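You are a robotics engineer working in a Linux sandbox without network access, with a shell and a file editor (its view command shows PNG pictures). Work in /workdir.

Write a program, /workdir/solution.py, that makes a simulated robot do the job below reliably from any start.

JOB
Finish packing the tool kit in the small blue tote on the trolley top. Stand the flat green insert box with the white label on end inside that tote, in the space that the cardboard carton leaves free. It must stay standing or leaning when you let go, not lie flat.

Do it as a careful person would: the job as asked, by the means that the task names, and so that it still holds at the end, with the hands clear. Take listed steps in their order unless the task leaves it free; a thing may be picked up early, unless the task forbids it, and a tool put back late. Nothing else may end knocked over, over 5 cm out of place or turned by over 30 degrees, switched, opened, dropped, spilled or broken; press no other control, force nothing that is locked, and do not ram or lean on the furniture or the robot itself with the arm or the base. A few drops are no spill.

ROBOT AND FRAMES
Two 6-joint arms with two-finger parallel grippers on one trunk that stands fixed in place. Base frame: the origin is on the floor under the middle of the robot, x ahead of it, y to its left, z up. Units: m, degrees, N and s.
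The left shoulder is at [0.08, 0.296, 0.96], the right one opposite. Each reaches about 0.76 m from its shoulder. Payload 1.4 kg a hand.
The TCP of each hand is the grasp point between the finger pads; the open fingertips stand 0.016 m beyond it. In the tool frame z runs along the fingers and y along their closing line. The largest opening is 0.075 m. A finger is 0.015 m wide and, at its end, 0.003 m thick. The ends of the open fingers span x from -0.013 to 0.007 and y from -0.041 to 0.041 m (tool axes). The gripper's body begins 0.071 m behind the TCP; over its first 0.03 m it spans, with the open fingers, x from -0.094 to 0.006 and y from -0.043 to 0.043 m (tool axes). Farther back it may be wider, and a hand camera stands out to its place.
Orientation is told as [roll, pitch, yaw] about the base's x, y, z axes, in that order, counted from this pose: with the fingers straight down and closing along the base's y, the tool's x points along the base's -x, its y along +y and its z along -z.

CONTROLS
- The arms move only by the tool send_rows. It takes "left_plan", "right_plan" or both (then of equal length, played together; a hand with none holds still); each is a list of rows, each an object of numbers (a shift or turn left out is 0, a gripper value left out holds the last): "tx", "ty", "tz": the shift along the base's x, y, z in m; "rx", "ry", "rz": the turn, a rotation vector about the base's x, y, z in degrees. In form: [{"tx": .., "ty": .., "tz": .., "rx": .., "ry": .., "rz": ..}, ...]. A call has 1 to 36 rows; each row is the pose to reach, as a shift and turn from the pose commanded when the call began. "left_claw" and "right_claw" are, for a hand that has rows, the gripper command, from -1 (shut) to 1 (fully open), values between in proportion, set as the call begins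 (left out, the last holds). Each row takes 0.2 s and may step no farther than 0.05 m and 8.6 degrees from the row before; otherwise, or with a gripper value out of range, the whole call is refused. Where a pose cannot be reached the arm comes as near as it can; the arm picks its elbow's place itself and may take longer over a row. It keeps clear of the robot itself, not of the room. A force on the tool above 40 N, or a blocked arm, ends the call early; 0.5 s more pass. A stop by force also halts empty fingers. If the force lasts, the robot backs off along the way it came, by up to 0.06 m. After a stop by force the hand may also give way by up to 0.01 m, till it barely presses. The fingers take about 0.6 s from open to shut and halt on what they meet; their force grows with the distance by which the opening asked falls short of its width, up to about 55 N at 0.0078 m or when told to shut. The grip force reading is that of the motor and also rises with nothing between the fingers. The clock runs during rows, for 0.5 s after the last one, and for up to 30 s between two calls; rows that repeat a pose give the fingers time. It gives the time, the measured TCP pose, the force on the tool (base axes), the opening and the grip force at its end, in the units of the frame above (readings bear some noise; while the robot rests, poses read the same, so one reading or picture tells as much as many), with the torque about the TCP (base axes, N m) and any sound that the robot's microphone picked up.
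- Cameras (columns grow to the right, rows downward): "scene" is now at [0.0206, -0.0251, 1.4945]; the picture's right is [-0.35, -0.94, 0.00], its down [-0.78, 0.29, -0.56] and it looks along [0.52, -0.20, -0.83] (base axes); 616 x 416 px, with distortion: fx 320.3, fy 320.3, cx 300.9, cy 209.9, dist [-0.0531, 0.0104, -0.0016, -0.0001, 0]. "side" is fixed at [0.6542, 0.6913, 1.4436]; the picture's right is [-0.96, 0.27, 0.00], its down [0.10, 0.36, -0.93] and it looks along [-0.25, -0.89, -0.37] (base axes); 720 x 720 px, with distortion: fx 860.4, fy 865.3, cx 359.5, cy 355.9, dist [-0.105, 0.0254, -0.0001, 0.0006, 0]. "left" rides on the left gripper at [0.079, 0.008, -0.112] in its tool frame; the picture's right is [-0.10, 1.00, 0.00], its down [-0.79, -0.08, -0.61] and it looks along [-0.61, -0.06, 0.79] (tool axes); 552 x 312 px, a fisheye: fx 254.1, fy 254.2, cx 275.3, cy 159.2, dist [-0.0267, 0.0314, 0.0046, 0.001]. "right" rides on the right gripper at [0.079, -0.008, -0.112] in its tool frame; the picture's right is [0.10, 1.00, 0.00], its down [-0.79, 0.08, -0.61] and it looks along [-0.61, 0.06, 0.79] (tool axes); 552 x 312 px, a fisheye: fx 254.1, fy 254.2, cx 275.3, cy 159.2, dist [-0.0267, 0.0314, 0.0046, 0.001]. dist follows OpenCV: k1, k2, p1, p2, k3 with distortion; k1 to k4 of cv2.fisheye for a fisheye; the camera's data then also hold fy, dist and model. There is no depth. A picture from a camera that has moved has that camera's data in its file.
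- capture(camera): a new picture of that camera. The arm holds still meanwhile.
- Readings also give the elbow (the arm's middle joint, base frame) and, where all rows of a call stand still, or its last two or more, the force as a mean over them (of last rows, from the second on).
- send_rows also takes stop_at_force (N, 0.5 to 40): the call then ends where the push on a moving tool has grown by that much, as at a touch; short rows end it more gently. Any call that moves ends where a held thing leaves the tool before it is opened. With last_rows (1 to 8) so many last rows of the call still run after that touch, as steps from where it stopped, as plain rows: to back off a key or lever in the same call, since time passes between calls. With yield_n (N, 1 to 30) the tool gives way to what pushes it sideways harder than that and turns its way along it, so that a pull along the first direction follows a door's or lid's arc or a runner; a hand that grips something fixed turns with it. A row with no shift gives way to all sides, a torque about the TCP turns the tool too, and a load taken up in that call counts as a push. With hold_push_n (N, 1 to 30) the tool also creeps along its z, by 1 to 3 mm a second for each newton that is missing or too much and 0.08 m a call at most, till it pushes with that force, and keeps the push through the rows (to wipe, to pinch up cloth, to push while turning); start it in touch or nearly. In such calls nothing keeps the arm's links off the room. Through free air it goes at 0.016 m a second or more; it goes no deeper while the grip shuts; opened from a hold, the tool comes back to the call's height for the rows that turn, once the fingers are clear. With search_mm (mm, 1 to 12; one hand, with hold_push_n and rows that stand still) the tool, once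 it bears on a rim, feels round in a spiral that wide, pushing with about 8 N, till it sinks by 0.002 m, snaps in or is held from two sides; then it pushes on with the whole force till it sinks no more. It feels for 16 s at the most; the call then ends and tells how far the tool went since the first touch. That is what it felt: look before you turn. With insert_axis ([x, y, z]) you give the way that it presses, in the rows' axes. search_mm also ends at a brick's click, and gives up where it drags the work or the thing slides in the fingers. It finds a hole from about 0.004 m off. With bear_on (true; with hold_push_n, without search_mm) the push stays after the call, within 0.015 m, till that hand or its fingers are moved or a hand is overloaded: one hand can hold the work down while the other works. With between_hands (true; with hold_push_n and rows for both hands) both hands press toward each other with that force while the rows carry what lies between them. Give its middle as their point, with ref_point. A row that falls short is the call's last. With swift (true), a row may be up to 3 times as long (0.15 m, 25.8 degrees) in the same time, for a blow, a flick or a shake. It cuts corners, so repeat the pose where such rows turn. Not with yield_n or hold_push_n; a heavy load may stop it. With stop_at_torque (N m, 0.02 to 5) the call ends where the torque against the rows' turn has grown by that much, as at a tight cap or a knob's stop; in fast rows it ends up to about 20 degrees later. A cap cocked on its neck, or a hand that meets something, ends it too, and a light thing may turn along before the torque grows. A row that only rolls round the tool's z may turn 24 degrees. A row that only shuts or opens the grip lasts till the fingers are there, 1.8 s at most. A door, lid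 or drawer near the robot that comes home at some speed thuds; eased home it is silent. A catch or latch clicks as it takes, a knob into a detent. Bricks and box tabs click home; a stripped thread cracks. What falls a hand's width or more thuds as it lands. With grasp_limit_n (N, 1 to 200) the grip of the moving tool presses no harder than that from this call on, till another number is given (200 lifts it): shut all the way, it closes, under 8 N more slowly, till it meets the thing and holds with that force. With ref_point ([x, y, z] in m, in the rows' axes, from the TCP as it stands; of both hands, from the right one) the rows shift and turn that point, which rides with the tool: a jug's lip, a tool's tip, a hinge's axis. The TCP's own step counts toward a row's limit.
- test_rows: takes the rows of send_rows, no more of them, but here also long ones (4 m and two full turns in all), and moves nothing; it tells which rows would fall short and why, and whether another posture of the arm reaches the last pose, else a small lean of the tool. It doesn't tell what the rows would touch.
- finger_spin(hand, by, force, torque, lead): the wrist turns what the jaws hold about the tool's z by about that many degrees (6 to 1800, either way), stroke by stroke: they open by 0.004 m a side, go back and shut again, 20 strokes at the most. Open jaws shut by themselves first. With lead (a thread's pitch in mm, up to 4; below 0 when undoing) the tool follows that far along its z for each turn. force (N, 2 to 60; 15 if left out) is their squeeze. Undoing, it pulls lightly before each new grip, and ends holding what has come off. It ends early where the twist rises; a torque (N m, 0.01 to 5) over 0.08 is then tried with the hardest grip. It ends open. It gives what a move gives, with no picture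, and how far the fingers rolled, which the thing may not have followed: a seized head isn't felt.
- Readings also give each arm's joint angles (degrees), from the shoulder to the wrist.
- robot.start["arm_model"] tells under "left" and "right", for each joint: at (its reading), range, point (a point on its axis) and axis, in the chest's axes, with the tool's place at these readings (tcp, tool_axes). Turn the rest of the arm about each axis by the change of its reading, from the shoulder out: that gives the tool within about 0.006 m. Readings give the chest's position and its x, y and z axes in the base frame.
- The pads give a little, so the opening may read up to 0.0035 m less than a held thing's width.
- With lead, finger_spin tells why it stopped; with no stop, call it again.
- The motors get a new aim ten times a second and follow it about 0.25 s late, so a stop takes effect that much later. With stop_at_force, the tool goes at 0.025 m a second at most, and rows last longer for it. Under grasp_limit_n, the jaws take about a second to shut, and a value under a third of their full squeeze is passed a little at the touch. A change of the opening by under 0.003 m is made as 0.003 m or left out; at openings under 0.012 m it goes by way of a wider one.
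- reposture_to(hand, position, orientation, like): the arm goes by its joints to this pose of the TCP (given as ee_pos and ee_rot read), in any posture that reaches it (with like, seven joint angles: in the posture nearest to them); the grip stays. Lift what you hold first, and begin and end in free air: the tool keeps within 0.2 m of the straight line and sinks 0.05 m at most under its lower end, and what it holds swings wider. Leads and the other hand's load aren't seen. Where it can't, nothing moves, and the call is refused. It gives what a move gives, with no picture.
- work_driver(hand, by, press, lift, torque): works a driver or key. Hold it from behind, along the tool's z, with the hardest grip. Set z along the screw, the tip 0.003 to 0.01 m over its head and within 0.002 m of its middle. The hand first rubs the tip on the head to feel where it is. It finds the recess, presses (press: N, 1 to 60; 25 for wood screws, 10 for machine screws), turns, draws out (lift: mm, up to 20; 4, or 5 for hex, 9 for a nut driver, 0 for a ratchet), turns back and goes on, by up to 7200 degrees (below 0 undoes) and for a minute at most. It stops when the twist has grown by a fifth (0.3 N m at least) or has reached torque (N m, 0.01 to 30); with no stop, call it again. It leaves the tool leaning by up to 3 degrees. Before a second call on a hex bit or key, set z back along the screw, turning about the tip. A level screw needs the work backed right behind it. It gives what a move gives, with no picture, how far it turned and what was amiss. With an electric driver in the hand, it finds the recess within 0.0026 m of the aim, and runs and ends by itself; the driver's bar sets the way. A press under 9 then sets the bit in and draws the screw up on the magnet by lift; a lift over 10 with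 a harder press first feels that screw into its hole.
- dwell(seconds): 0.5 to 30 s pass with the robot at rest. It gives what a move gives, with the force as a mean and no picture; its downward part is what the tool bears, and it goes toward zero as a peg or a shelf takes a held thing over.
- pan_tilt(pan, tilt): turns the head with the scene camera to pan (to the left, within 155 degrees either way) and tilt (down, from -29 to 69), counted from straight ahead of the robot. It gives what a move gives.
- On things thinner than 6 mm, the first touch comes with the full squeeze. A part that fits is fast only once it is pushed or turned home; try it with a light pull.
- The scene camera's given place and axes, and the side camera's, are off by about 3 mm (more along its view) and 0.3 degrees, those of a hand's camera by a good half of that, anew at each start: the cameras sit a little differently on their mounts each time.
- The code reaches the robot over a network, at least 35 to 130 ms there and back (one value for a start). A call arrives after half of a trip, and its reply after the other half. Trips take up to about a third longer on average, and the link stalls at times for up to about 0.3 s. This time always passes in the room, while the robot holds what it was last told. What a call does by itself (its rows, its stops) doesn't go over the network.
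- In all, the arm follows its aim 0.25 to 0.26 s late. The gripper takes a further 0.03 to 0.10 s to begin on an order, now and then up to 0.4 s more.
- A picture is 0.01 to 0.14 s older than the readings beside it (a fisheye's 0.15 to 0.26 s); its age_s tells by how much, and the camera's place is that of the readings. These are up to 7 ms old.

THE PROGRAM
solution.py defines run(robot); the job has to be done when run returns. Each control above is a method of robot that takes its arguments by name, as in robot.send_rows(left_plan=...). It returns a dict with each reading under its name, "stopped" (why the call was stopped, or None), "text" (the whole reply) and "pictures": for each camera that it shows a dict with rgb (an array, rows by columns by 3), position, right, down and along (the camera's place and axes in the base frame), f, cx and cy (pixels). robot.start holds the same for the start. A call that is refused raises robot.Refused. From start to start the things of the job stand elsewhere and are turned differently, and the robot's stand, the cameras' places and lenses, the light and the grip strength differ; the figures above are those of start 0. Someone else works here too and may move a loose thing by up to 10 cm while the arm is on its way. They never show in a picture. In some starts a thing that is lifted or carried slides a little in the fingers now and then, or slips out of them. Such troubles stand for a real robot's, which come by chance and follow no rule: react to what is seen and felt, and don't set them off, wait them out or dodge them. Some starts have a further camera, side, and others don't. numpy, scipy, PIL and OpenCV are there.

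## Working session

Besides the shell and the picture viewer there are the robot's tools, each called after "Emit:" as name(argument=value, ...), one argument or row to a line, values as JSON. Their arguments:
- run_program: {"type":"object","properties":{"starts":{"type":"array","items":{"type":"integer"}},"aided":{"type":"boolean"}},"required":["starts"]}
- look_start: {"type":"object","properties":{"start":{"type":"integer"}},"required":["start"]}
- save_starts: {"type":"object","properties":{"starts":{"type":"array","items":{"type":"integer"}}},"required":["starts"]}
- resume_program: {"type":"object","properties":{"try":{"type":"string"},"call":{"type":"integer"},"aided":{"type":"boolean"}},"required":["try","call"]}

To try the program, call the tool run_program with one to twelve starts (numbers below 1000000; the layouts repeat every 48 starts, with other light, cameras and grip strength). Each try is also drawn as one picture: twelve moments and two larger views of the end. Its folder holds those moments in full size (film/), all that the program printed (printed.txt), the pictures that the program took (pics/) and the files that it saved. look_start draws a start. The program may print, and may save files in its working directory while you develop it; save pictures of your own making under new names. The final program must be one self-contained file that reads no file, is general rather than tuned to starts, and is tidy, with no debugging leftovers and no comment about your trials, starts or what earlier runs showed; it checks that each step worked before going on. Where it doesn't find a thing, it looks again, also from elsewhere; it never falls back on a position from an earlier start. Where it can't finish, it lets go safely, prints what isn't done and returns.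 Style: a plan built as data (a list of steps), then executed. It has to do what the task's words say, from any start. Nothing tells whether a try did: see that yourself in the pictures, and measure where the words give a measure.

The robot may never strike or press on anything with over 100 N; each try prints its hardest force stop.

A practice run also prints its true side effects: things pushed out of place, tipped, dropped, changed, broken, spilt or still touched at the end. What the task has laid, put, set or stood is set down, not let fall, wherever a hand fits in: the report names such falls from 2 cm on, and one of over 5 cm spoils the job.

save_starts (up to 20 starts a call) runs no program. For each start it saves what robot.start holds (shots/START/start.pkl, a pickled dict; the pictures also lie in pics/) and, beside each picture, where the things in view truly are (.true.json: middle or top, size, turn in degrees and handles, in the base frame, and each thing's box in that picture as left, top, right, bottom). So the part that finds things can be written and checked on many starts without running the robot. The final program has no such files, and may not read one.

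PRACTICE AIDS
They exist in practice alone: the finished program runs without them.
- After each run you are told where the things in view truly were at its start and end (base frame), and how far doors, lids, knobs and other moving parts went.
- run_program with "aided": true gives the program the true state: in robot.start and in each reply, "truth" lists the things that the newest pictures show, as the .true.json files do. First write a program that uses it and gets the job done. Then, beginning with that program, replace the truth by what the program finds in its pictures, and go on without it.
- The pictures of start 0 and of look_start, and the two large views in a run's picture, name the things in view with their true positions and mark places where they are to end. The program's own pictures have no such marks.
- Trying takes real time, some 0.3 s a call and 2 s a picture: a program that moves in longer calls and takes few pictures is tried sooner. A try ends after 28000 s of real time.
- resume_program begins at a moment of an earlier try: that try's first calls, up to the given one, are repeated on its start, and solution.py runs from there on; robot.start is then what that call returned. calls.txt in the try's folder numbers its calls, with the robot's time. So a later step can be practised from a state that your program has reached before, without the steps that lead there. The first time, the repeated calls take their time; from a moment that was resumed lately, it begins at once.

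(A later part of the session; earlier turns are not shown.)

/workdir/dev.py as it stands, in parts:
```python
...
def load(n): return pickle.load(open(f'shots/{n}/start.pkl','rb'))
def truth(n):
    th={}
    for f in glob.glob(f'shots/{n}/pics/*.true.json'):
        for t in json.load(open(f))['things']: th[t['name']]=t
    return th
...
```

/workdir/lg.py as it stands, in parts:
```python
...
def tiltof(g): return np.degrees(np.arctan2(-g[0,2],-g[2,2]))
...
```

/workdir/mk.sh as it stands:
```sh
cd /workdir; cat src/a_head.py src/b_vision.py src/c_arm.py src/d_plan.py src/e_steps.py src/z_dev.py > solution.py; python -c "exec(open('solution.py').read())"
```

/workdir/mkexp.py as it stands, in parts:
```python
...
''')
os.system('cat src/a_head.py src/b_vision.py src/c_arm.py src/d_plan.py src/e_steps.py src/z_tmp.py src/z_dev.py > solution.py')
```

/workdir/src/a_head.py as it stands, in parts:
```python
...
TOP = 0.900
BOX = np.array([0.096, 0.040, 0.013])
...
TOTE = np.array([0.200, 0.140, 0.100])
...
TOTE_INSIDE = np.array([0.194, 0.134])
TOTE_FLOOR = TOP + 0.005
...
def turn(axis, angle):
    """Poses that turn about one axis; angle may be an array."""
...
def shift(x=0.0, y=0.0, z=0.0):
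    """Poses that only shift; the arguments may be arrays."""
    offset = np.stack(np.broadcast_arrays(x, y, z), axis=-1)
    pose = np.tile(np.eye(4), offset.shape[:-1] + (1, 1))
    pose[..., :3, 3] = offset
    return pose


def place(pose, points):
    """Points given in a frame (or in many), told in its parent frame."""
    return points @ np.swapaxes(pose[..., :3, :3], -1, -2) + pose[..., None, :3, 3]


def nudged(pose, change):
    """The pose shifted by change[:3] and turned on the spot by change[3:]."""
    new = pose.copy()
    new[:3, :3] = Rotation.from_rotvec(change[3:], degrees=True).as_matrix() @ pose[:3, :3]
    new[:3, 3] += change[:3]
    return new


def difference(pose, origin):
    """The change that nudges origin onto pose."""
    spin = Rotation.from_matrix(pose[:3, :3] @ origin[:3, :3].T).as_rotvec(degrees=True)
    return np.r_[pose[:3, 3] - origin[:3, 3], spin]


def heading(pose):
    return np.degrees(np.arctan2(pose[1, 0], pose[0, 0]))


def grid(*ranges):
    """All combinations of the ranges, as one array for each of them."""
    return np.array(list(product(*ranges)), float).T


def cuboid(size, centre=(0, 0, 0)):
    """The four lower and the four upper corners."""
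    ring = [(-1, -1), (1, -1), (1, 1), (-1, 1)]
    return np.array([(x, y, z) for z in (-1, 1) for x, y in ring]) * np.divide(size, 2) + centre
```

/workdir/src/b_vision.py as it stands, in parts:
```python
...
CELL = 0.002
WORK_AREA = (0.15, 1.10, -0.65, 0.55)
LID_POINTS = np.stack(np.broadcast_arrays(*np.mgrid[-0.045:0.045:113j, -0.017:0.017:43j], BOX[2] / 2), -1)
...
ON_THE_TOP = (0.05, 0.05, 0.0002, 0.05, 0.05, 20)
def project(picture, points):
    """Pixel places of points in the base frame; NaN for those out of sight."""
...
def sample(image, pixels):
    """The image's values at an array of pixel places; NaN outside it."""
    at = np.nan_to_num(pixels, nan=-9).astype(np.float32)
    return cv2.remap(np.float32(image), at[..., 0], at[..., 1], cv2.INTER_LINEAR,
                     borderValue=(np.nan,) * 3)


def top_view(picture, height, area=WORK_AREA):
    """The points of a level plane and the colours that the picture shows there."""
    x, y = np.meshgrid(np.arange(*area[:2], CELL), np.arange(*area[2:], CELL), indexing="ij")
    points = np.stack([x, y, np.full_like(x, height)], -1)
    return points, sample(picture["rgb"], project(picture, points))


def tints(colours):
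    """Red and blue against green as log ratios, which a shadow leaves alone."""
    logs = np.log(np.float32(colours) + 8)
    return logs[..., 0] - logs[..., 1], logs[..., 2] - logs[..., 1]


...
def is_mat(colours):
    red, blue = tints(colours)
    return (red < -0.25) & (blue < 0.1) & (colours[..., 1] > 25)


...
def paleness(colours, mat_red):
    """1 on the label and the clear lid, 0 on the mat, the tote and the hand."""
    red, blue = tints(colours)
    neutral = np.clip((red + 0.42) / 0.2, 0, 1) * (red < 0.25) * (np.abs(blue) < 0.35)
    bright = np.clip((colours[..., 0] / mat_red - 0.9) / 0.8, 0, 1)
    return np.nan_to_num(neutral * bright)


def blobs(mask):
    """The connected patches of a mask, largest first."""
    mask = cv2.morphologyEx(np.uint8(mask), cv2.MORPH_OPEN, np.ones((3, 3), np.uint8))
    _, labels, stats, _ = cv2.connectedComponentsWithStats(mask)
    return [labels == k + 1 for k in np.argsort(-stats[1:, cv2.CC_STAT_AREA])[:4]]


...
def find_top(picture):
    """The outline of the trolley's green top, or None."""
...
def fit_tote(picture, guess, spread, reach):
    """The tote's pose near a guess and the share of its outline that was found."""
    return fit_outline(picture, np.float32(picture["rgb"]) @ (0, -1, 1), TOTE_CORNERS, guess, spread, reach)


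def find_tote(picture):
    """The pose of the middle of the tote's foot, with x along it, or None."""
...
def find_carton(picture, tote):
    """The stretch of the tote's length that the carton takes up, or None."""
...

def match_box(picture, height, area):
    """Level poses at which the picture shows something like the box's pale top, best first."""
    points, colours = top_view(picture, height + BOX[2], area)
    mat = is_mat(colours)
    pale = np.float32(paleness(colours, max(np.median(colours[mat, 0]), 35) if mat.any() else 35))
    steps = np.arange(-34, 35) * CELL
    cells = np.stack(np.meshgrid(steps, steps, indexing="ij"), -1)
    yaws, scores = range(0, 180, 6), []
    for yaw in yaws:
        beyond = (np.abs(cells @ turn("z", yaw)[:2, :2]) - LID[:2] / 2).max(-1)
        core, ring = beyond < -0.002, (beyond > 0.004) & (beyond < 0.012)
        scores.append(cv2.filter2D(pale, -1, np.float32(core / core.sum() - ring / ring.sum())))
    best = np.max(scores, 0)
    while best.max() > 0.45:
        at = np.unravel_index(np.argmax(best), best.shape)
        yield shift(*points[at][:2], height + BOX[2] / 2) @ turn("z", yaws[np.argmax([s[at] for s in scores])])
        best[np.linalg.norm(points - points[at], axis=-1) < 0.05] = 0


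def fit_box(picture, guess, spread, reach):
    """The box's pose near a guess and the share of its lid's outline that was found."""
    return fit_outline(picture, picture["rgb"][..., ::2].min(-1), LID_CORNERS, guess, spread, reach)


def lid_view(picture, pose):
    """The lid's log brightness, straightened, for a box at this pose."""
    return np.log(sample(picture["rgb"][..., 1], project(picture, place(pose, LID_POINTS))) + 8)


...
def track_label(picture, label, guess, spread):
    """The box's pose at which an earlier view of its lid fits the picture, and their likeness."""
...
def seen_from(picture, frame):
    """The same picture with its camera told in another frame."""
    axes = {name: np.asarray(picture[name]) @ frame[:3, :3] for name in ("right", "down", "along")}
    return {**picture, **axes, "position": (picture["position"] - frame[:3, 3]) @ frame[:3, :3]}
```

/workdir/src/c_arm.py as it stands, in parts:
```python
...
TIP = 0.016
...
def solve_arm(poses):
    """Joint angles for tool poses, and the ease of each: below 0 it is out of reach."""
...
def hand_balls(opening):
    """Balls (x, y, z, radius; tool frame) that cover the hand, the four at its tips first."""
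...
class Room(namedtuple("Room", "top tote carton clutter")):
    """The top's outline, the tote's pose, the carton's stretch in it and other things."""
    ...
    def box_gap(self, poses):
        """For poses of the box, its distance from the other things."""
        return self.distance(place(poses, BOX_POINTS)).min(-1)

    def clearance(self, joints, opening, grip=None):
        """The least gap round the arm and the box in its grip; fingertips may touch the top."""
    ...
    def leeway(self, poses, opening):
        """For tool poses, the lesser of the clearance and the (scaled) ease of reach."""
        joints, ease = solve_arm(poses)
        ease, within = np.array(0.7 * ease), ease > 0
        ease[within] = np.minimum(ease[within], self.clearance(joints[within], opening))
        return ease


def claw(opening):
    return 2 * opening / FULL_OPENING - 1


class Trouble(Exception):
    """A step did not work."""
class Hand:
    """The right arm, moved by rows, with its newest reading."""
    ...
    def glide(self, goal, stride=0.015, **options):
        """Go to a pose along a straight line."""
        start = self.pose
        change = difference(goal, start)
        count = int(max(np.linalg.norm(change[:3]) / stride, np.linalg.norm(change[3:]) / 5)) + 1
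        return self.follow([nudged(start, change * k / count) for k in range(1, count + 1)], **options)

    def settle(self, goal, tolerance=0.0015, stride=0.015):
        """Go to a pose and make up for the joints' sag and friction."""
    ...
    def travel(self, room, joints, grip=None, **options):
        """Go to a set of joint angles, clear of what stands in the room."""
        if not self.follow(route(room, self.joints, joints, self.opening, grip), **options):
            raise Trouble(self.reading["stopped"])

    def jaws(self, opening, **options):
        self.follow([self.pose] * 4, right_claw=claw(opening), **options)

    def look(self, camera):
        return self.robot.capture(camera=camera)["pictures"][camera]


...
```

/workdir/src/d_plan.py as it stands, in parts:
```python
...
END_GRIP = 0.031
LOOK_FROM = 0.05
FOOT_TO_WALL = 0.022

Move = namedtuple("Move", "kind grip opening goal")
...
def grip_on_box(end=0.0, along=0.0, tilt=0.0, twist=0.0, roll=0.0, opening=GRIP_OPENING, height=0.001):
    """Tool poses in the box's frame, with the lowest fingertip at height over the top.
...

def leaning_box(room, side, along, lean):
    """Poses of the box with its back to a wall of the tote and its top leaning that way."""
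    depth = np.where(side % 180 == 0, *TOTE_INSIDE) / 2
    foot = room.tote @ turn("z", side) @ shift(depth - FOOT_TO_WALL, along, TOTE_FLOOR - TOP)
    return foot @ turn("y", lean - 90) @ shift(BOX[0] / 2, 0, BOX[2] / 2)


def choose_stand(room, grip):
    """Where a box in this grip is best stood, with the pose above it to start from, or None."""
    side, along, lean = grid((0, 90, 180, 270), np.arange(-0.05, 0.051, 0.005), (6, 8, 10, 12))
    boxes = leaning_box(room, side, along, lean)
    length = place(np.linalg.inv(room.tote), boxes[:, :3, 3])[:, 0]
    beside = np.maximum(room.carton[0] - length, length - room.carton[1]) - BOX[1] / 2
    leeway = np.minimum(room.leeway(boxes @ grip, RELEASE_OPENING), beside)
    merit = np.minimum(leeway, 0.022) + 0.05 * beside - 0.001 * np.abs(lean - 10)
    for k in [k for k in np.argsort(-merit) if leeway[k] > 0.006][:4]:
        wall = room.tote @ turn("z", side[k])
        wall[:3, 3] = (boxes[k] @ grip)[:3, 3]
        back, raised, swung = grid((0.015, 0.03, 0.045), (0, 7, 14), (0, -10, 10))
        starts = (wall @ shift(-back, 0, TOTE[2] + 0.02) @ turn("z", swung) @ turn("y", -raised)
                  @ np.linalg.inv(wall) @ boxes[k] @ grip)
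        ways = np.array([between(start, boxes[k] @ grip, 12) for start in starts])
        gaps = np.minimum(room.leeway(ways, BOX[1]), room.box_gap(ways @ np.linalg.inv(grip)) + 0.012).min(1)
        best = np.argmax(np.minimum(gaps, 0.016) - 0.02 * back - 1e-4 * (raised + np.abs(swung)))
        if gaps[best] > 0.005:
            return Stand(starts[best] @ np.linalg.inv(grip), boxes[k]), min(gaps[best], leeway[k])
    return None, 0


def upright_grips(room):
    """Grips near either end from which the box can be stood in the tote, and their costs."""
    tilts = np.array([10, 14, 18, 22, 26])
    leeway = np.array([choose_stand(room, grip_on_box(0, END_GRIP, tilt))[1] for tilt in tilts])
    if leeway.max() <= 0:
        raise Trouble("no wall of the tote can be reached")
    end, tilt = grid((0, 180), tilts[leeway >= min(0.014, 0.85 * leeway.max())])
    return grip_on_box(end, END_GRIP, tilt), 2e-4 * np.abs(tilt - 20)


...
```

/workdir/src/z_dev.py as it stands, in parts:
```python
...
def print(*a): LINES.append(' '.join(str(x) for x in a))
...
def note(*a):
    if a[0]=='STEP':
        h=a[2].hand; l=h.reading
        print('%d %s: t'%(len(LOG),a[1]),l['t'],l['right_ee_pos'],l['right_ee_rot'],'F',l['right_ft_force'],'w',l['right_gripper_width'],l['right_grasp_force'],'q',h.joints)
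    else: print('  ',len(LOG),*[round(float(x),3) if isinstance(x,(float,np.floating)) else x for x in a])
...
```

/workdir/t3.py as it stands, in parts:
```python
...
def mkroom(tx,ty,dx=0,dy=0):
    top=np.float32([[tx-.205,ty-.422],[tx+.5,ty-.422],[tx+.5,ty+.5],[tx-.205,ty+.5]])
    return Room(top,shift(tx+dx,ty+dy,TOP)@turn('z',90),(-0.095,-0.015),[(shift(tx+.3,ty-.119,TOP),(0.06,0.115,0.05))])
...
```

```bash
cd /workdir; python - <<'EOF'
s=open('src/d_plan.py').read()
s=s.replace("FOOT_TO_WALL = 0.022\n","")
s=s.replace('''def leaning_box(room, side, along, lean):''','''def leaning_box(room, side, along, lean, foot_to_wall):''')
s=s.replace("depth - FOOT_TO_WALL","depth - foot_to_wall")
s=s.replace('''    side, along, lean = grid((0, 90, 180, 270), np.arange(-0.05, 0.051, 0.005), (6, 8, 10, 12))
    boxes = leaning_box(room, side, along, lean)
''','''    side, along, lean, foot_to_wall = grid((0, 90, 180, 270), np.arange(-0.05, 0.051, 0.005),
                                           (11, 12.5, 14), (0.028, 0.031, 0.034))
    boxes = leaning_box(room, side, along, lean, foot_to_wall)
''')
s=s.replace("merit = np.minimum(leeway, 0.022) + 0.05 * beside - 0.001 * np.abs(lean - 10)",
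"merit = np.minimum(leeway, 0.012) + 0.05 * beside - 0.001 * np.abs(lean - 12.5) - 0.7 * foot_to_wall")
s=s.replace("tilts = np.array([10, 14, 18, 22, 26])","tilts = np.arange(10, 26, 3)")
s=s.replace("tilts[leeway >= min(0.014, 0.85 * leeway.max())]","tilts[leeway >= min(0.011, 0.85 * leeway.max())]")
open('src/d_plan.py','w').write(s)
EOF
cat > t4.py <<'EOF'
from t3 import *
for tx,ty in [(.45,-.031),(.5,-.031),(.55,-.031),(.6,-.031),(.6,-.081),(.615,-.031),(.63,-.031),(.65,-.081),(.66,-.031),(.6,.03)]:
    room=mkroom(tx,ty); out=[]
    for tilt in (7,10,13,16,19,22,25,28):
        g=grip_on_box(0,END_GRIP,tilt); st,lw=choose_stand(room,g)
        if st: f=place(np.linalg.inv(room.tote),(st.final@shift(-.048,0,-.0065))[None,:3,3])[0]
        out.append('%d:%.3f'%(tilt,lw)+(' (%.0f %.0f %.1f)'%(f[0]*1e3,67+f[1]*1e3,np.degrees(np.arcsin(st.final[2,2]))) if st else ''))
    print(tx,ty,*out)
EOF
python t4.py
```

```text
0.45 -0.031 7:0.000 10:0.007 (35 34 12.5) 13:0.009 (35 34 12.5) 16:0.011 (40 31 12.5) 19:0.010 (40 28 12.5) 22:0.012 (40 28 11.0) 25:0.012 (40 28 11.0) 28:0.012 (45 28 11.0)
0.5 -0.031 7:0.000 10:0.007 (35 34 12.5) 13:0.009 (35 34 12.5) 16:0.011 (40 31 12.5) 19:0.010 (40 28 12.5) 22:0.012 (40 28 11.0) 25:0.012 (40 28 11.0) 28:0.012 (45 28 11.0)
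0.55 -0.031 7:0.000 10:0.007 (35 34 12.5) 13:0.009 (35 34 12.5) 16:0.011 (40 31 12.5) 19:0.010 (40 28 12.5) 22:0.012 (40 28 11.0) 25:0.012 (40 28 11.0) 28:0.012 (25 28 11.0)
0.6 -0.031 7:0.000 10:0.007 (35 34 12.5) 13:0.009 (35 34 12.5) 16:0.010 (40 31 12.5) 19:0.011 (25 28 11.0) 22:0.007 (15 28 11.0) 25:0.000 28:0.000
0.6 -0.081 7:0.000 10:0.007 (35 34 12.5) 13:0.009 (35 34 12.5) 16:0.011 (40 31 12.5) 19:0.010 (40 28 12.5) 22:0.012 (40 28 11.0) 25:0.012 (25 28 11.0) 28:0.007 (15 28 11.0)
0.615 -0.031 7:0.000 10:0.007 (35 34 12.5) 13:0.009 (35 34 12.5) 16:0.010 (20 31 12.5) 19:0.007 (15 28 11.0) 22:0.000 25:0.000 28:0.000
0.63 -0.031 7:0.000 10:0.007 (35 34 12.5) 13:0.010 (35 34 11.0) 16:0.007 (15 28 11.0) 19:0.000 22:0.000 25:0.000 28:0.000
0.65 -0.081 7:0.000 10:0.007 (35 34 12.5) 13:0.009 (35 34 12.5) 16:0.008 (25 28 11.0) 19:0.007 (15 34 11.0) 22:0.000 25:0.000 28:0.000
0.66 -0.031 7:0.000 10:0.007 (15 34 11.0) 13:0.000 16:0.000 19:0.000 22:0.000 25:0.000 28:0.000
0.6 0.03 7:0.000 10:0.007 (25 34 12.5) 13:0.007 (15 31 11.0) 16:0.000 19:0.000 22:0.000 25:0.000 28:0.000
```

```bash
cd /workdir; cat > src/d_plan.py <<'EOF'
# ------------------------------------------------------- choosing the moves

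GRIP_OPENING = 0.062
RELEASE_OPENING = 0.054
END_GRIP = 0.031
LOOK_FROM = 0.05
FOOT = shift(-BOX[0] / 2, 0, -BOX[2] / 2)
WALLS = (0, 90, 180, 270)

Move = namedtuple("Move", "kind grip opening goal")
Stand = namedtuple("Stand", "wall above final resting leeway")


def grip_on_box(end=0.0, along=0.0, tilt=0.0, twist=0.0, roll=0.0, opening=GRIP_OPENING, height=0.001):
    """Tool poses in the box's frame, with the lowest fingertip at height over the top.

    end turns the whole about the box's upright, along moves the fingers away
    from the middle and tilt points them toward the hand's camera.
    """
    attitude = turn("z", twist) @ turn("x", roll) @ turn("y", 180 + np.asarray(tilt)) @ shift(z=-TIP)
    lowest = place(attitude, hand_balls(opening)[:4, :3])[..., 2].min(-1)
    return turn("z", end) @ shift(along, 0, height - BOX[2] / 2 - lowest) @ attitude


def backed_off(pose, distance):
    """The tool drawn back from the top, between straight up and along its fingers."""
    way = np.array([0, 0, 1.0]) - pose[..., :3, 2]
    way *= distance / np.linalg.norm(way, axis=-1, keepdims=True)
    return shift(*np.moveaxis(way, -1, 0)) @ pose


def approach_leeway(room, poses, opening):
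    return np.minimum(room.leeway(poses, opening), room.leeway(backed_off(poses, LOOK_FROM), opening))


def within_reach(goal, planned, pivot):
    """The goal, turned about a frame on the tool toward the planned attitude as far as the reach asks."""
    spin = difference(planned, goal) * (0, 0, 0, 1, 1, 1)
    poses = np.array([nudged(goal @ pivot, spin * share) for share in (0, 0.4, 0.7, 1)]) @ np.linalg.inv(pivot)
    return poses[np.argmax(np.minimum(solve_arm(poses)[1], 0.006))]


def between(start, goal, count):
    """Poses on the straight way from start to goal, both included."""
    change = difference(goal, start)
    return np.array([nudged(start, change * share) for share in np.linspace(0, 1, count)])


def leaning_box(tote, wall, along, lean, foot_to_wall):
    """Poses of the box with its back to a wall of the tote and its top leaning that way."""
    depth = np.where(wall % 180 == 0, *TOTE_INSIDE) / 2
    foot = tote @ turn("z", wall) @ shift(depth - foot_to_wall, along, TOTE_FLOOR - TOP)
    return foot @ turn("y", lean - 90) @ np.linalg.inv(FOOT)


def choose_stand(room, grip, walls=WALLS, least=0.005):
    """Where a box in this grip is best stood, with the pose above it to start from, or None.

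    It is let go past its tipping point, so that it sinks against the wall, and
    with its foot near enough to the wall not to slide away.
    """
    wall, along, lean, foot_to_wall = grid(walls, np.arange(-0.05, 0.051, 0.005),
                                           (11, 12.5, 14), (0.028, 0.031, 0.034))
    boxes = leaning_box(room.tote, wall, along, lean, foot_to_wall)
    length = place(np.linalg.inv(room.tote), boxes[:, :3, 3])[:, 0]
    beside = np.maximum(room.carton[0] - length, length - room.carton[1]) - BOX[1] / 2
    leeway = np.minimum(room.leeway(boxes @ grip, RELEASE_OPENING), beside)
    merit = np.minimum(leeway, 0.01) + 0.05 * beside - 0.001 * np.abs(lean - 12.5) - 0.5 * foot_to_wall
    for k in [k for k in np.argsort(-merit) if leeway[k] > least][:4]:
        facing = room.tote @ turn("z", wall[k])
        facing[:3, 3] = (boxes[k] @ grip)[:3, 3]
        back, raised, swung = grid((0.015, 0.03, 0.045), (0, 7, 14), (0, -10, 10))
        starts = (facing @ shift(-back, 0, TOTE[2] + 0.02) @ turn("z", swung) @ turn("y", -raised)
                  @ np.linalg.inv(facing) @ boxes[k])
        ways = np.array([between(start, boxes[k], 12) for start in starts])
        gaps = np.minimum(room.leeway(ways @ grip, BOX[1]), room.box_gap(ways) + 0.012)
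        ease = np.minimum(gaps, np.linspace(0.02, 0.01, 12)) - np.linspace(0.02, 0.01, 12)
        best = np.argmax(ease.min(1) - 0.02 * back - 1e-4 * (raised + np.abs(swung)))
        if gaps[best].min() > least:
            resting = leaning_box(room.tote, wall[k], along[k],
                                  np.degrees(np.arcsin(foot_to_wall[k] / BOX[0])), foot_to_wall[k])
            return Stand(wall[k], starts[best], boxes[k], resting, min(gaps[best].min(), leeway[k]))
    return None


def upright_grips(room):
    """Grips near either end from which the box can be stood in the tote with reach to spare."""
    tilts, leeway = np.arange(10, 26, 3), 0
    for tote in (room.tote, shift(0.025) @ room.tote):
        stands = [choose_stand(room._replace(tote=tote), grip_on_box(0, END_GRIP, tilt)) for tilt in tilts]
        leeway += np.array([min(stand.leeway, 0.01) if stand else 0 for stand in stands])
    if leeway.max() <= 0:
        raise Trouble("no wall of the tote can be reached")
    end, tilt = grid((0, 180), tilts[leeway >= 0.93 * leeway.max()])
    return grip_on_box(end, END_GRIP, tilt)[np.argsort(np.abs(tilt - 19))]


def carrying_grips():
    """Grips for setting the box down elsewhere, the surest first."""
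    end, along, tilt, twist, roll = grid((0, 180), (0, -0.018, -0.033, 0.018, 0.033), np.arange(-40, 21, 10),
                                         (0, -10, 10, -20, 20), (0, -6, 6))
    cost = 150 * np.abs(along) + 0.1 * np.abs(tilt + 10) + 0.4 * np.abs(twist) + 1.2 * np.abs(roll)
    return grip_on_box(end, along, tilt, twist, roll)[np.argsort(cost)]


def lies_free(room, poses, gap):
    on_top = np.array([min(room.on_top(corner) for corner in corners) for corners in place(poses, cuboid(BOX)[:4])])
    return (on_top > 0.025) & (room.box_gap(poses) > gap)


def resting_places(room, box, grips):
    """Free places on the top where one of the grips is easy, the best and nearest first."""
    x, y, yaw = grid(np.arange(0.32, 0.58, 0.025), np.arange(-0.42, 0.0, 0.025), np.arange(0, 360, 15))
    places = shift(x, y, TOP + BOX[2] / 2) @ turn("z", yaw)
    places = places[lies_free(room, places, 0.035)]
    leeway = np.max([approach_leeway(room, places @ grip, GRIP_OPENING) for grip in grips], axis=0)
    cost = (-np.minimum(leeway, 0.032) + 0.03 * np.linalg.norm(places[:, :3, 3] - box[:3, 3], axis=1)
            - 0.003 * places[:, :3, 0] @ box[:3, 0])
    return places[[k for k in np.argsort(cost) if leeway[k] > 0.02]]


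def choose_carry(room, box, final_grips):
    """A grip and a place to set the box down where a final grip is easy, or None."""
    places, grips = resting_places(room, box, final_grips), carrying_grips()
    here = approach_leeway(room, box @ grips, GRIP_OPENING)
    for wanted in (0.018, 0.009):
        for grip in grips[here > wanted][:40]:
            fits = approach_leeway(room, places @ grip, GRIP_OPENING) > 0.015
            if fits.any():
                return Move("carry", grip, GRIP_OPENING, places[fits][0])
    return None


def choose_rake(room, box):
    """Fingertips behind one side of the box and how far to draw it, or None."""
    best = -np.inf, None
    for side in (0, 90, 180, 270):
        depth, opening = (BOX[0], 0.026) if side % 180 == 0 else (BOX[1], 0.045)
        tilt, twist, roll = grid(np.arange(-45, -4, 5), (0, -15, 15, -30, 30), (0, -8, 8))
        behind = depth / 2 + 0.02 + opening / 2 * np.abs(np.sin(np.radians(twist)))
        grips = grip_on_box(side, behind, tilt, twist, roll, opening, 0.003)
        here = approach_leeway(room, box @ grips, opening)
        for stroke in (0.04, 0.07, 0.10, 0.13):
            goal = box @ turn("z", side) @ shift(-stroke) @ turn("z", -side)
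            if not lies_free(room, between(box, goal, 4)[1:], 0.012).all():
                break
            here = np.minimum(here, room.leeway(goal @ grips, opening))
            merit = np.minimum(here, 0.018) - 2e-4 * np.abs(twist) - 3e-4 * np.abs(roll) - 5e-5 * np.abs(tilt + 25)
            k = np.argmax(np.where(here > 0.004, merit, -np.inf))
            after = approach_leeway(room, goal @ carrying_grips()[:300], GRIP_OPENING).max()
            score = merit[k] + min(after, 0.028) - 0.02 * stroke
            if here[k] > 0.004 and score > best[0]:
                best = score, Move("rake", grips[k], opening, goal)
    return best[1]


def choose_move(room, box):
    """Stand the box in the tote if it lies right for that, else bring it to lie better."""
    grips = upright_grips(room)
    leeway = approach_leeway(room, box @ grips, GRIP_OPENING)
    if leeway.max() > 0.012:
        return Move("stand", grips[np.argmax(np.minimum(leeway, 0.018))], GRIP_OPENING, None)
    move = choose_carry(room, box, grips) or choose_rake(room, box)
    if move is None:
        raise Trouble("the box lies out of reach")
    return move


EOF
python - <<'EOF'
s=open('/workdir/src/b_vision.py').read()
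s=s.replace('''def match_box(''','''def find_clutter(picture, top):
    """Poses and half sizes of the dark things on the top."""
    points, colours = top_view(picture, TOP + 0.02)
    red, blue = tints(colours)
    dark = (np.abs(red) < 0.2) & (np.abs(blue) < 0.3) & (colours[..., 1] < np.median(colours[is_mat(colours), 1]))
    on_top = cv2.fillConvexPoly(np.zeros(dark.shape, np.uint8), np.int32((top - points[0, 0, :2]) / CELL)[:, ::-1], 1)
    found = [blob for blob in blobs(dark & cv2.erode(on_top, np.ones((15, 15)))) if blob.sum() * CELL ** 2 > 0.004]
    return [(shift(*middle, TOP) @ turn("z", yaw), np.r_[np.divide(size, 2), 0.05])
            for middle, size, yaw in (cv2.minAreaRect(np.float32(points[blob, :2])) for blob in found)]


def shows_label(picture, pose):
    """Whether the picture shows the pale lid on the upper half of a box at this pose."""
    colours = sample(picture["rgb"], project(picture, place(pose, LID_POINTS[60:100, 10:-10])))
    return np.mean(paleness(colours, 20)) > 0.6


def match_box(''')
open('/workdir/src/b_vision.py','w').write(s)
EOF
cat > src/e_steps.py <<'EOF'
# --------------------------------------------------------------- the steps

PARK = np.array([-6.0, -28, 85, 75, 90, 0])
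HEAD_VIEWS = [(-15, 48), (-32, 44), (5, 52)]
GRIP_FORCE = 20
IN_SIGHT = (0.02, 0.02, 0.008, 4, 4, 10)
SEEN_AGAIN = (0.006, 0.006, 0.006, 1.5, 1.5, 3)
IN_THE_FINGERS = (0.012, 0.002, 0.008, 2, 15, 2)
READING_ERROR = (0.012, 0.012, 0.012, 5, 5, 5)
LIKE = 0.7
ROUNDS = 12

Step = namedtuple("Step", "title action arguments", defaults=[()])


class Job:
    """What is known of the work place, and the steps that act on it."""

    def __init__(self, robot):
        self.robot, self.hand = robot, Hand(robot)
        self.room = self.box = self.seen = self.label = self.grip = self.stand = self.way_out = None
        self.holding = self.done = False

    def park(self):
        hand = self.hand
        if self.room is None and hand.pose[2, 3] < TOP + 0.1:
            hand.glide(shift(-0.02, 0, TOP + 0.1 - hand.pose[2, 3]) @ hand.pose, 0.03)
        hand.travel(self.room, PARK)

    def survey(self):
        for pan, tilt in HEAD_VIEWS:
            self.robot.pan_tilt(pan=pan, tilt=tilt)
            picture = self.hand.look("scene")
            top, tote = find_top(picture), find_tote(picture)
            carton = tote is not None and find_carton(picture, tote)
            if top is None or not carton:
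                continue
            self.room = Room(top, tote, carton, find_clutter(picture, top))
            if self.stand and shows_label(picture, tote @ self.stand):
                self.done = True
                return
            for guess in match_box(picture, TOP, WORK_AREA):
                if self.room.on_top(guess[:2, 3]) > 0:
                    self.box, share = fit_box(picture, guess, ON_THE_TOP, 4)
                    if share > 0.6:
                        return
        raise Trouble("the box or the tote is not to be seen")

    def go_over(self, move):
        self.move = move
        self.hand.travel(self.room, solve_arm(backed_off(self.box @ move.grip, LOOK_FROM))[0],
                         right_claw=claw(move.opening))

    def sight(self):
        """Find the box with the hand's camera and remember the look of its label."""
        picture = self.hand.look("right")
        x, y, z = self.box[:3, 3]
        guesses = [self.box]
        for guess in match_box(picture, z - BOX[2] / 2, (x - 0.12, x + 0.12, y - 0.12, y + 0.12)):
            guesses.append(guess if guess[:3, 0] @ self.box[:3, 0] > 0 else guess @ turn("z", 180))
        self.seen, share = max((fit_box(picture, guess, IN_SIGHT, 10) for guess in guesses), key=lambda fit: fit[1])
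        note('sight', share, difference(self.seen, self.box))
        if share < 0.6 or np.linalg.norm((self.seen - self.box)[:3, 3]) > 0.03:
            raise Trouble("the box is not where it was")
        self.label = lid_view(picture, self.seen)

    def aim(self, move):
        hand = self.hand
        for distance in (0.022, 0, 0, 0):
            goal = backed_off(self.seen @ move.grip, distance)
            hand.settle(within_reach(goal, self.box @ move.grip, shift(z=TIP)), 0.004 if distance else 0.0015)
            self.seen, likeness = track_label(hand.look("right"), self.label, self.seen, SEEN_AGAIN)
            self.grip = np.linalg.inv(self.seen) @ hand.pose
            miss = np.abs((self.grip @ shift(z=TIP) - move.grip @ shift(z=TIP))[:3, 3])
            note('miss', likeness, miss, difference(self.seen, self.box))
            if likeness < LIKE:
                raise Trouble("the box is not where it was")
            if np.all(miss < (0.004, 0.004, 0.002)):
                return
        if np.any(miss > (0.008, 0.008, 0.005)):
            raise Trouble("the fingers do not get to the box")

    def rake(self, move):
        stroke = (move.goal - self.box)[:3, 3]
        self.hand.glide(shift(*stroke) @ self.hand.pose, 0.008)
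        self.hand.glide(shift(*-0.1 * stroke) @ self.hand.pose, 0.008)

    def check_hold(self):
        self.holding = abs(self.hand.opening - BOX[1]) < 0.005
        if not self.holding:
            raise Trouble("the box is not in the fingers")

    def grasp(self):
        self.hand.jaws(0, grasp_limit_n=GRIP_FORCE)
        self.check_hold()

    def lift(self):
        self.hand.glide(shift(z=0.022) @ self.hand.pose, 0.01)
        self.measure_grip()

    def measure_grip(self):
        """See how the box sits in the fingers, where it may have slid; returns the picture."""
        self.check_hold()
        picture = self.hand.look("right")
        near = seen_from(picture, self.hand.pose)
        for swing in (0, -15, 15, -30, 30):
            held, likeness = track_label(near, self.label, turn("y", swing) @ np.linalg.inv(self.grip), IN_THE_FINGERS)
            note('held', likeness, difference(held, np.linalg.inv(self.grip)), np.linalg.inv(held)[:3, 3])
            if likeness > LIKE:
                self.grip = np.linalg.inv(held)
                return picture
        raise Trouble("the box has turned in the fingers")

    def carry(self, goal):
        """Bring the box just over a place on the top, keeping it low where the way is free."""
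        hand = self.hand
        over = self.laid(goal, 0.018)
        joints, ease = solve_arm(between(hand.pose, over, 25))
        if (ease.min() > 0 and np.abs(np.diff(joints, axis=0)).max() < 20
                and self.room.clearance(joints, BOX[1], self.grip).min() > 0.008):
            hand.glide(over)
        else:
            hand.travel(self.room, solve_arm(over)[0], self.grip)
        self.check_hold()

    def laid(self, goal, height):
        """The tool's pose with the box as flat as may be and its lowest corner at height over a place."""
        pose = within_reach(goal @ self.grip, goal @ self.move.grip, np.linalg.inv(self.grip))
        lowest = place(pose @ np.linalg.inv(self.grip), cuboid(BOX))[:, 2].min()
        return shift(z=TOP + height + (self.seen - self.box)[2, 3] - lowest) @ pose

    def set_down(self, goal):
        self.hand.settle(self.laid(goal, 0.012), 0.003)
        self.hand.glide(shift(z=-0.015) @ self.hand.pose, 0.005)

    def let_go(self, opening):
        self.hand.jaws(opening)
        self.holding = False

    def back_off(self):
        self.hand.glide(backed_off(self.hand.pose, LOOK_FROM))

    def plan_stand(self, walls=WALLS, least=0.003):
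        self.plan = choose_stand(self.room, self.grip, walls, least)
        if self.plan is None:
            raise Trouble("the box cannot be stood from this grip")
        f = np.linalg.inv(self.room.tote) @ self.plan.final
        note('stand', self.plan.wall, self.plan.leeway, (f @ FOOT)[:2, 3], np.degrees(np.arccos(f[2, 2])))

    def tip_upright(self):
        self.plan_stand()
        self.hand.travel(self.room, solve_arm(self.plan.above @ self.grip)[0], self.grip)
        self.way_out = self.hand.pose
        self.measure_grip()

    def check_tote(self):
        picture = self.hand.look("scene")
        tote, share = fit_tote(picture, self.room.tote, ON_THE_TOP, 5)
        note('check tote', share, difference(tote, self.room.tote), find_carton(picture, tote))
        if share < 0.4:
            raise Trouble("the tote is not where it was")

    def lower(self, share):
        """Lower the box part of the way, then see where the tote truly is from the hand."""
        self.plan_stand([self.plan.wall], 0)
        box = nudged(self.plan.above, share * difference(self.plan.final, self.plan.above))
        self.hand.settle(box @ self.grip, 0.004, 0.01)
        tote, fit = fit_tote(self.measure_grip(), self.room.tote, READING_ERROR, 45)
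        note('tote', fit, difference(tote, self.room.tote))
        if fit > 0.6:
            self.room = self.room._replace(tote=tote)

    def box_in_tote(self):
        return np.linalg.inv(self.room.tote) @ self.hand.pose @ np.linalg.inv(self.grip)

    def touch_down(self):
        self.plan_stand([self.plan.wall], 0)
        self.hand.settle(shift(z=0.008) @ self.plan.final @ self.grip, 0.002, 0.01)
        for _ in range(2):
            height = (self.box_in_tote() @ FOOT)[2, 3] - (TOTE_FLOOR - TOP)
            if height > 0.001:
                self.hand.glide(shift(z=-0.002 - height) @ self.hand.pose, 0.005)
        self.check_hold()
        b = self.box_in_tote()
        note('down', (b @ FOOT)[:3, 3], np.degrees(np.arccos(b[2, 2])))
        self.hand.look("right")
        self.stand = np.linalg.inv(self.room.tote) @ self.plan.resting

    def draw_out(self):
        hand = self.hand
        hand.glide(hand.pose @ shift(z=-0.03), 0.008)
        hand.glide(shift(z=0.07) @ hand.pose @ shift(z=-0.02))
        self.way_out = None

    def rise(self):
        if self.way_out is not None:
            self.hand.glide(self.way_out, 0.01)
            self.way_out = None


def plan_for(move):
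    """The steps of one move."""
    reach = [Step("go over the box", Job.go_over, [move]),
             Step("find it with the hand's camera", Job.sight),
             Step("bring the fingers down", Job.aim, [move])]
    pick = reach + [Step("grasp the box", Job.grasp),
                    Step("lift it", Job.lift)]
    if move.kind == "rake":
        return reach + [Step("draw the box nearer", Job.rake, [move]), Step("back off", Job.back_off)]
    if move.kind == "carry":
        return pick + laying_plan(move.goal)
    return pick + [Step("tip it upright over the tote", Job.tip_upright),
                   Step("check the tote", Job.check_tote),
                   Step("dip its foot into the tote", Job.lower, [0.35]),
                   Step("lower it further", Job.lower, [0.6]),
                   Step("set its foot on the floor", Job.touch_down),
                   Step("let it lean on the wall", Job.let_go, [RELEASE_OPENING]),
                   Step("draw the hand out", Job.draw_out)]


def laying_plan(goal):
    return [Step("carry the box to a free place", Job.carry, [goal]),
            Step("set it down", Job.set_down, [goal]),
            Step("let go", Job.let_go, [GRIP_OPENING]),
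            Step("back off", Job.back_off)]


def recovery_plan(job):
    """The steps that free the hand after a trouble, with the box set down first if it is held."""
    rise = [Step("rise out of the tote", Job.rise)]
    if job.holding and abs(job.hand.opening - BOX[1]) < 0.005:
        places = resting_places(job.room, job.box, [job.move.grip])
        return rise + laying_plan(places[0] if len(places) else job.box)
    return [Step("open the fingers", Job.let_go, [RELEASE_OPENING])] + (
        rise if job.way_out is not None else [Step("back off", Job.back_off)])


LOOKING_PLAN = [Step("move the arm out of the view", Job.park),
                Step("look over the trolley top", Job.survey)]


def execute(job, plan):
    """Run the steps up to the first that fails; tells whether all worked."""
    for title, action, arguments in plan:
        try:
            action(job, *arguments)
            note('STEP', title, job)
        except (Trouble, job.robot.Refused) as trouble:
            print(f"Trouble: could not {title}: {trouble}")
            job.hand.look("scene"); job.hand.look("right"); job.hand.look("side")
            return False
    return True


def run(robot):
    job = Job(robot)
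    for _ in range(ROUNDS):
        if not execute(job, LOOKING_PLAN) or job.done:
            break
        move = choose_move(job.room, job.box)
        note('MOVE', move.kind, job.box[:3, 3], heading(job.box), move.grip[:3, 3], move.grip[:3, 2], move.goal is not None and move.goal[:2, 3])
        if not execute(job, plan_for(move)):
            execute(job, recovery_plan(job))
    print("The job is done." if job.done else "Not done.")
EOF
sh mk.sh; cat > t3.py <<'EOF'
from lg import *
def mkroom(tx,ty,dx=0,dy=0):
    top=np.float32([[tx-.205,ty-.422],[tx+.5,ty-.422],[tx+.5,ty+.5],[tx-.205,ty+.5]])
    return Room(top,shift(tx+dx,ty+dy,TOP)@turn('z',90),(-0.095,-0.015),[(shift(tx+.3,ty-.119,TOP),(0.06,0.115,0.05))])
def desc(m):
    g=m.grip; return f'{m.kind} tilt {tiltof(g):.0f} at {g[:3,3].round(3)}'+('' if m.goal is None else f' -> {m.goal[:2,3]} {heading(m.goal):.0f}')
if __name__=='__main__':
  for n in range(20):
    T=dev.truth(n); room=mkroom(*T['small parts tote']['centre'][:2]); b=T['carbide insert box']
    box=shift(*b['centre'][:2],TOP+BOX[2]/2)@turn('z',b['yaw']); out=[]
    for k in range(4):
        t0=time.time(); m=choose_move(room,box); out.append(desc(m)+' %.1fs |'%(time.time()-t0))
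        if m.kind=='stand': break
        box=m.goal
    p=dev.load(n)['pictures']['scene']; cl=find_clutter(p,find_top(p))
    print(n,room.tote[:2,3],b['centre'][:2],b['yaw'],*out); print('       ',[(c[:2,3].round(2),h[:2].round(2)) for c,h in cl])
EOF
python t3.py
```

```text
0 [ 0.55  -0.031] [0.477, -0.297] 14.0 carry tilt -10 at [-0.003  0.     0.011] -> [ 0.42 -0.22] 75 0.7s | stand tilt -19 at [-0.036  0.     0.013] 0.3s |
        [(array([ 0.85, -0.15]), array([0.11, 0.07])), (array([ 0.56, -0.3 ]), array([0.04, 0.08]))]
1 [ 0.5   -0.081] [0.607, -0.263] 176.0 carry tilt 30 at [0.008 0.001 0.012] -> [ 0.37  -0.295] 120 0.7s | stand tilt 19 at [0.036 0.    0.013] 0.4s |
        [(array([ 0.81, -0.21]), array([0.11, 0.07])), (array([ 0.99, -0.18]), array([0.01, 0.24]))]
2 [ 0.6   -0.031] [0.585, -0.386] 178.0 carry tilt 30 at [ 0.008 -0.     0.012] -> [ 0.47 -0.27] 120 0.3s | stand tilt 16 at [0.035 0.    0.012] 0.2s |
        [(array([ 0.91, -0.16]), array([0.07, 0.11])), (array([ 1.09, -0.17]), array([0.28, 0.01]))]
3 [ 0.5   -0.031] [0.488, -0.259] 130.0 carry tilt 20 at [ 0.005 -0.     0.012] -> [ 0.395 -0.295] 120 0.7s | stand tilt 19 at [0.036 0.    0.013] 0.4s |
        [(array([ 0.8 , -0.15]), array([0.11, 0.06])), (array([ 0.73, -0.38]), array([0.06, 0.12])), (array([ 0.98, -0.14]), array([0.24, 0.01]))]
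4 [ 0.5   -0.081] [0.48, -0.365] 34.0 carry tilt -20 at [-0.005  0.     0.012] -> [ 0.37  -0.295] 60 0.7s | stand tilt -19 at [-0.036  0.     0.013] 0.4s |
        [(array([ 0.81, -0.2 ]), array([0.07, 0.11]))]
5 [ 0.55  -0.031] [0.626, -0.259] -104.0 carry tilt 37 at [ 0.009 -0.005  0.015] -> [ 0.42 -0.22] -105 0.6s | stand tilt 19 at [0.036 0.    0.013] 0.3s |
        [(array([ 0.84, -0.15]), array([0.11, 0.06])), (array([ 0.55, -0.31]), array([0.04, 0.08])), (array([ 1.01, -0.15]), array([0.01, 0.24]))]
6 [ 0.55  -0.031] [0.593, -0.221] 143.0 carry tilt 38 at [-0.008  0.004  0.011] -> [ 0.42  -0.195] 135 0.5s | stand tilt 19 at [0.036 0.    0.013] 0.3s |
        [(array([ 0.86, -0.15]), array([0.11, 0.07])), (array([ 0.55, -0.3 ]), array([0.04, 0.08])), (array([ 1.04, -0.16]), array([0.01, 0.25]))]
7 [ 0.6   -0.081] [0.482, -0.243] 155.0 carry tilt 40 at [ 0.01  -0.     0.011] -> [ 0.47 -0.27] 120 0.5s | stand tilt 19 at [0.036 0.    0.013] 0.3s |
        [(array([ 0.91, -0.21]), array([0.11, 0.07])), (array([ 1.08, -0.2 ]), array([0.29, 0.02])), (array([ 0.57, -0.4 ]), array([0.03, 0.08]))]
8 [ 0.55  -0.081] [0.666, -0.35] 37.0 carry tilt -38 at [-0.043  0.004  0.011] -> [ 0.445 -0.32 ] 60 0.6s | stand tilt -16 at [-0.035  0.     0.012] 0.3s |
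        [(array([ 0.85, -0.2 ]), array([0.11, 0.07])), (array([ 0.49, -0.28]), array([0.06, 0.14])), (array([ 1.03, -0.16]), array([0.01, 0.24]))]
9 [ 0.55  -0.031] [0.6, -0.366] 48.0 carry tilt -38 at [0.023 0.004 0.011] -> [ 0.42 -0.22] 75 0.6s | stand tilt -19 at [-0.036  0.     0.013] 0.3s |
        [(array([ 0.85, -0.14]), array([0.11, 0.07])), (array([ 0.56, -0.3 ]), array([0.04, 0.08])), (array([ 1.03, -0.16]), array([0.01, 0.26]))]
10 [ 0.55  -0.081] [0.46, -0.315] -62.0 stand tilt -19 at [-0.036  0.     0.013] 0.3s |
        [(array([ 0.85, -0.2 ]), array([0.11, 0.07])), (array([ 0.49, -0.27]), array([0.06, 0.14])), (array([ 1.03, -0.16]), array([0.25, 0.01]))]
11 [ 0.5   -0.031] [0.528, -0.18] -178.0 rake tilt 43 at [-0.061  0.004  0.015] -> [ 0.3981 -0.1845] -178 0.8s | carry tilt 40 at [ 0.028 -0.     0.011] -> [ 0.37 -0.22] 135 0.7s | stand tilt 19 at [0.036 0.    0.013] 0.4s |
        [(array([ 0.81, -0.16]), array([0.11, 0.07])), (array([ 0.75, -0.38]), array([0.06, 0.13])), (array([ 0.98, -0.14]), array([0.01, 0.25]))]
12 [ 0.5   -0.031] [0.597, -0.222] -129.0 carry tilt 40 at [ 0.01  -0.     0.011] -> [ 0.42 -0.22] -105 0.7s | stand tilt 19 at [0.036 0.    0.013] 0.3s |
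        [(array([ 0.8 , -0.15]), array([0.07, 0.11])), (array([ 0.74, -0.38]), array([0.06, 0.13])), (array([ 0.98, -0.14]), array([0.01, 0.24]))]
13 [ 0.55  -0.081] [0.499, -0.389] -121.0 carry tilt 19 at [ 0.005 -0.002  0.012] -> [ 0.445 -0.32 ] -120 0.6s | stand tilt 16 at [0.035 0.    0.012] 0.3s |
        [(array([ 0.85, -0.2 ]), array([0.11, 0.06])), (array([ 0.5 , -0.28]), array([0.06, 0.15])), (array([ 1.02, -0.14]), array([0.01, 0.26]))]
14 [ 0.55  -0.031] [0.549, -0.353] 14.0 carry tilt -20 at [-0.005  0.     0.012] -> [ 0.42 -0.22] 75 0.6s | stand tilt -19 at [-0.036  0.     0.013] 0.3s |
        [(array([ 0.84, -0.15]), array([0.07, 0.11])), (array([ 0.54, -0.31]), array([0.04, 0.09])), (array([ 1.02, -0.16]), array([0.01, 0.25]))]
15 [ 0.6   -0.031] [0.504, -0.27] -42.0 carry tilt -20 at [-0.005  0.     0.012] -> [ 0.47 -0.27] -60 0.4s | stand tilt -16 at [-0.035  0.     0.012] 0.2s |
        [(array([ 0.9 , -0.16]), array([0.11, 0.07])), (array([ 1.08, -0.17]), array([0.01, 0.26]))]
16 [ 0.5   -0.081] [0.473, -0.294] -90.0 carry tilt 10 at [ 0.003 -0.002  0.015] -> [ 0.37  -0.295] -120 0.7s | stand tilt 19 at [0.036 0.    0.013] 0.4s |
        [(array([ 0.8, -0.2]), array([0.07, 0.11]))]
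17 [ 0.55  -0.031] [0.668, -0.201] 115.0 rake tilt 8 at [ 0.002 -0.029  0.016] -> [ 0.5502 -0.2559] 115 0.6s | carry tilt 28 at [0.008 0.003 0.012] -> [ 0.42  -0.295] 120 0.6s | stand tilt 19 at [0.036 0.    0.013] 0.3s |
        [(array([ 0.85, -0.15]), array([0.11, 0.07])), (array([ 0.53, -0.31]), array([0.04, 0.08])), (array([ 1.02, -0.16]), array([0.01, 0.25]))]
18 [ 0.55  -0.081] [0.467, -0.277] 131.0 carry tilt 20 at [ 0.005 -0.     0.012] -> [ 0.42  -0.295] 120 0.6s | stand tilt 19 at [0.036 0.    0.013] 0.3s |
        [(array([ 0.85, -0.2 ]), array([0.07, 0.11])), (array([ 0.5 , -0.28]), array([0.06, 0.15])), (array([ 1.03, -0.17]), array([0.25, 0.01]))]
19 [ 0.6   -0.081] [0.575, -0.402] 131.0 carry tilt 30 at [ 0.008 -0.     0.012] -> [ 0.495 -0.395] 105 0.5s | stand tilt 19 at [0.036 0.    0.013] 0.3s |
        [(array([ 0.9, -0.2]), array([0.07, 0.11])), (array([ 0.56, -0.38]), array([0.03, 0.07]))]
```

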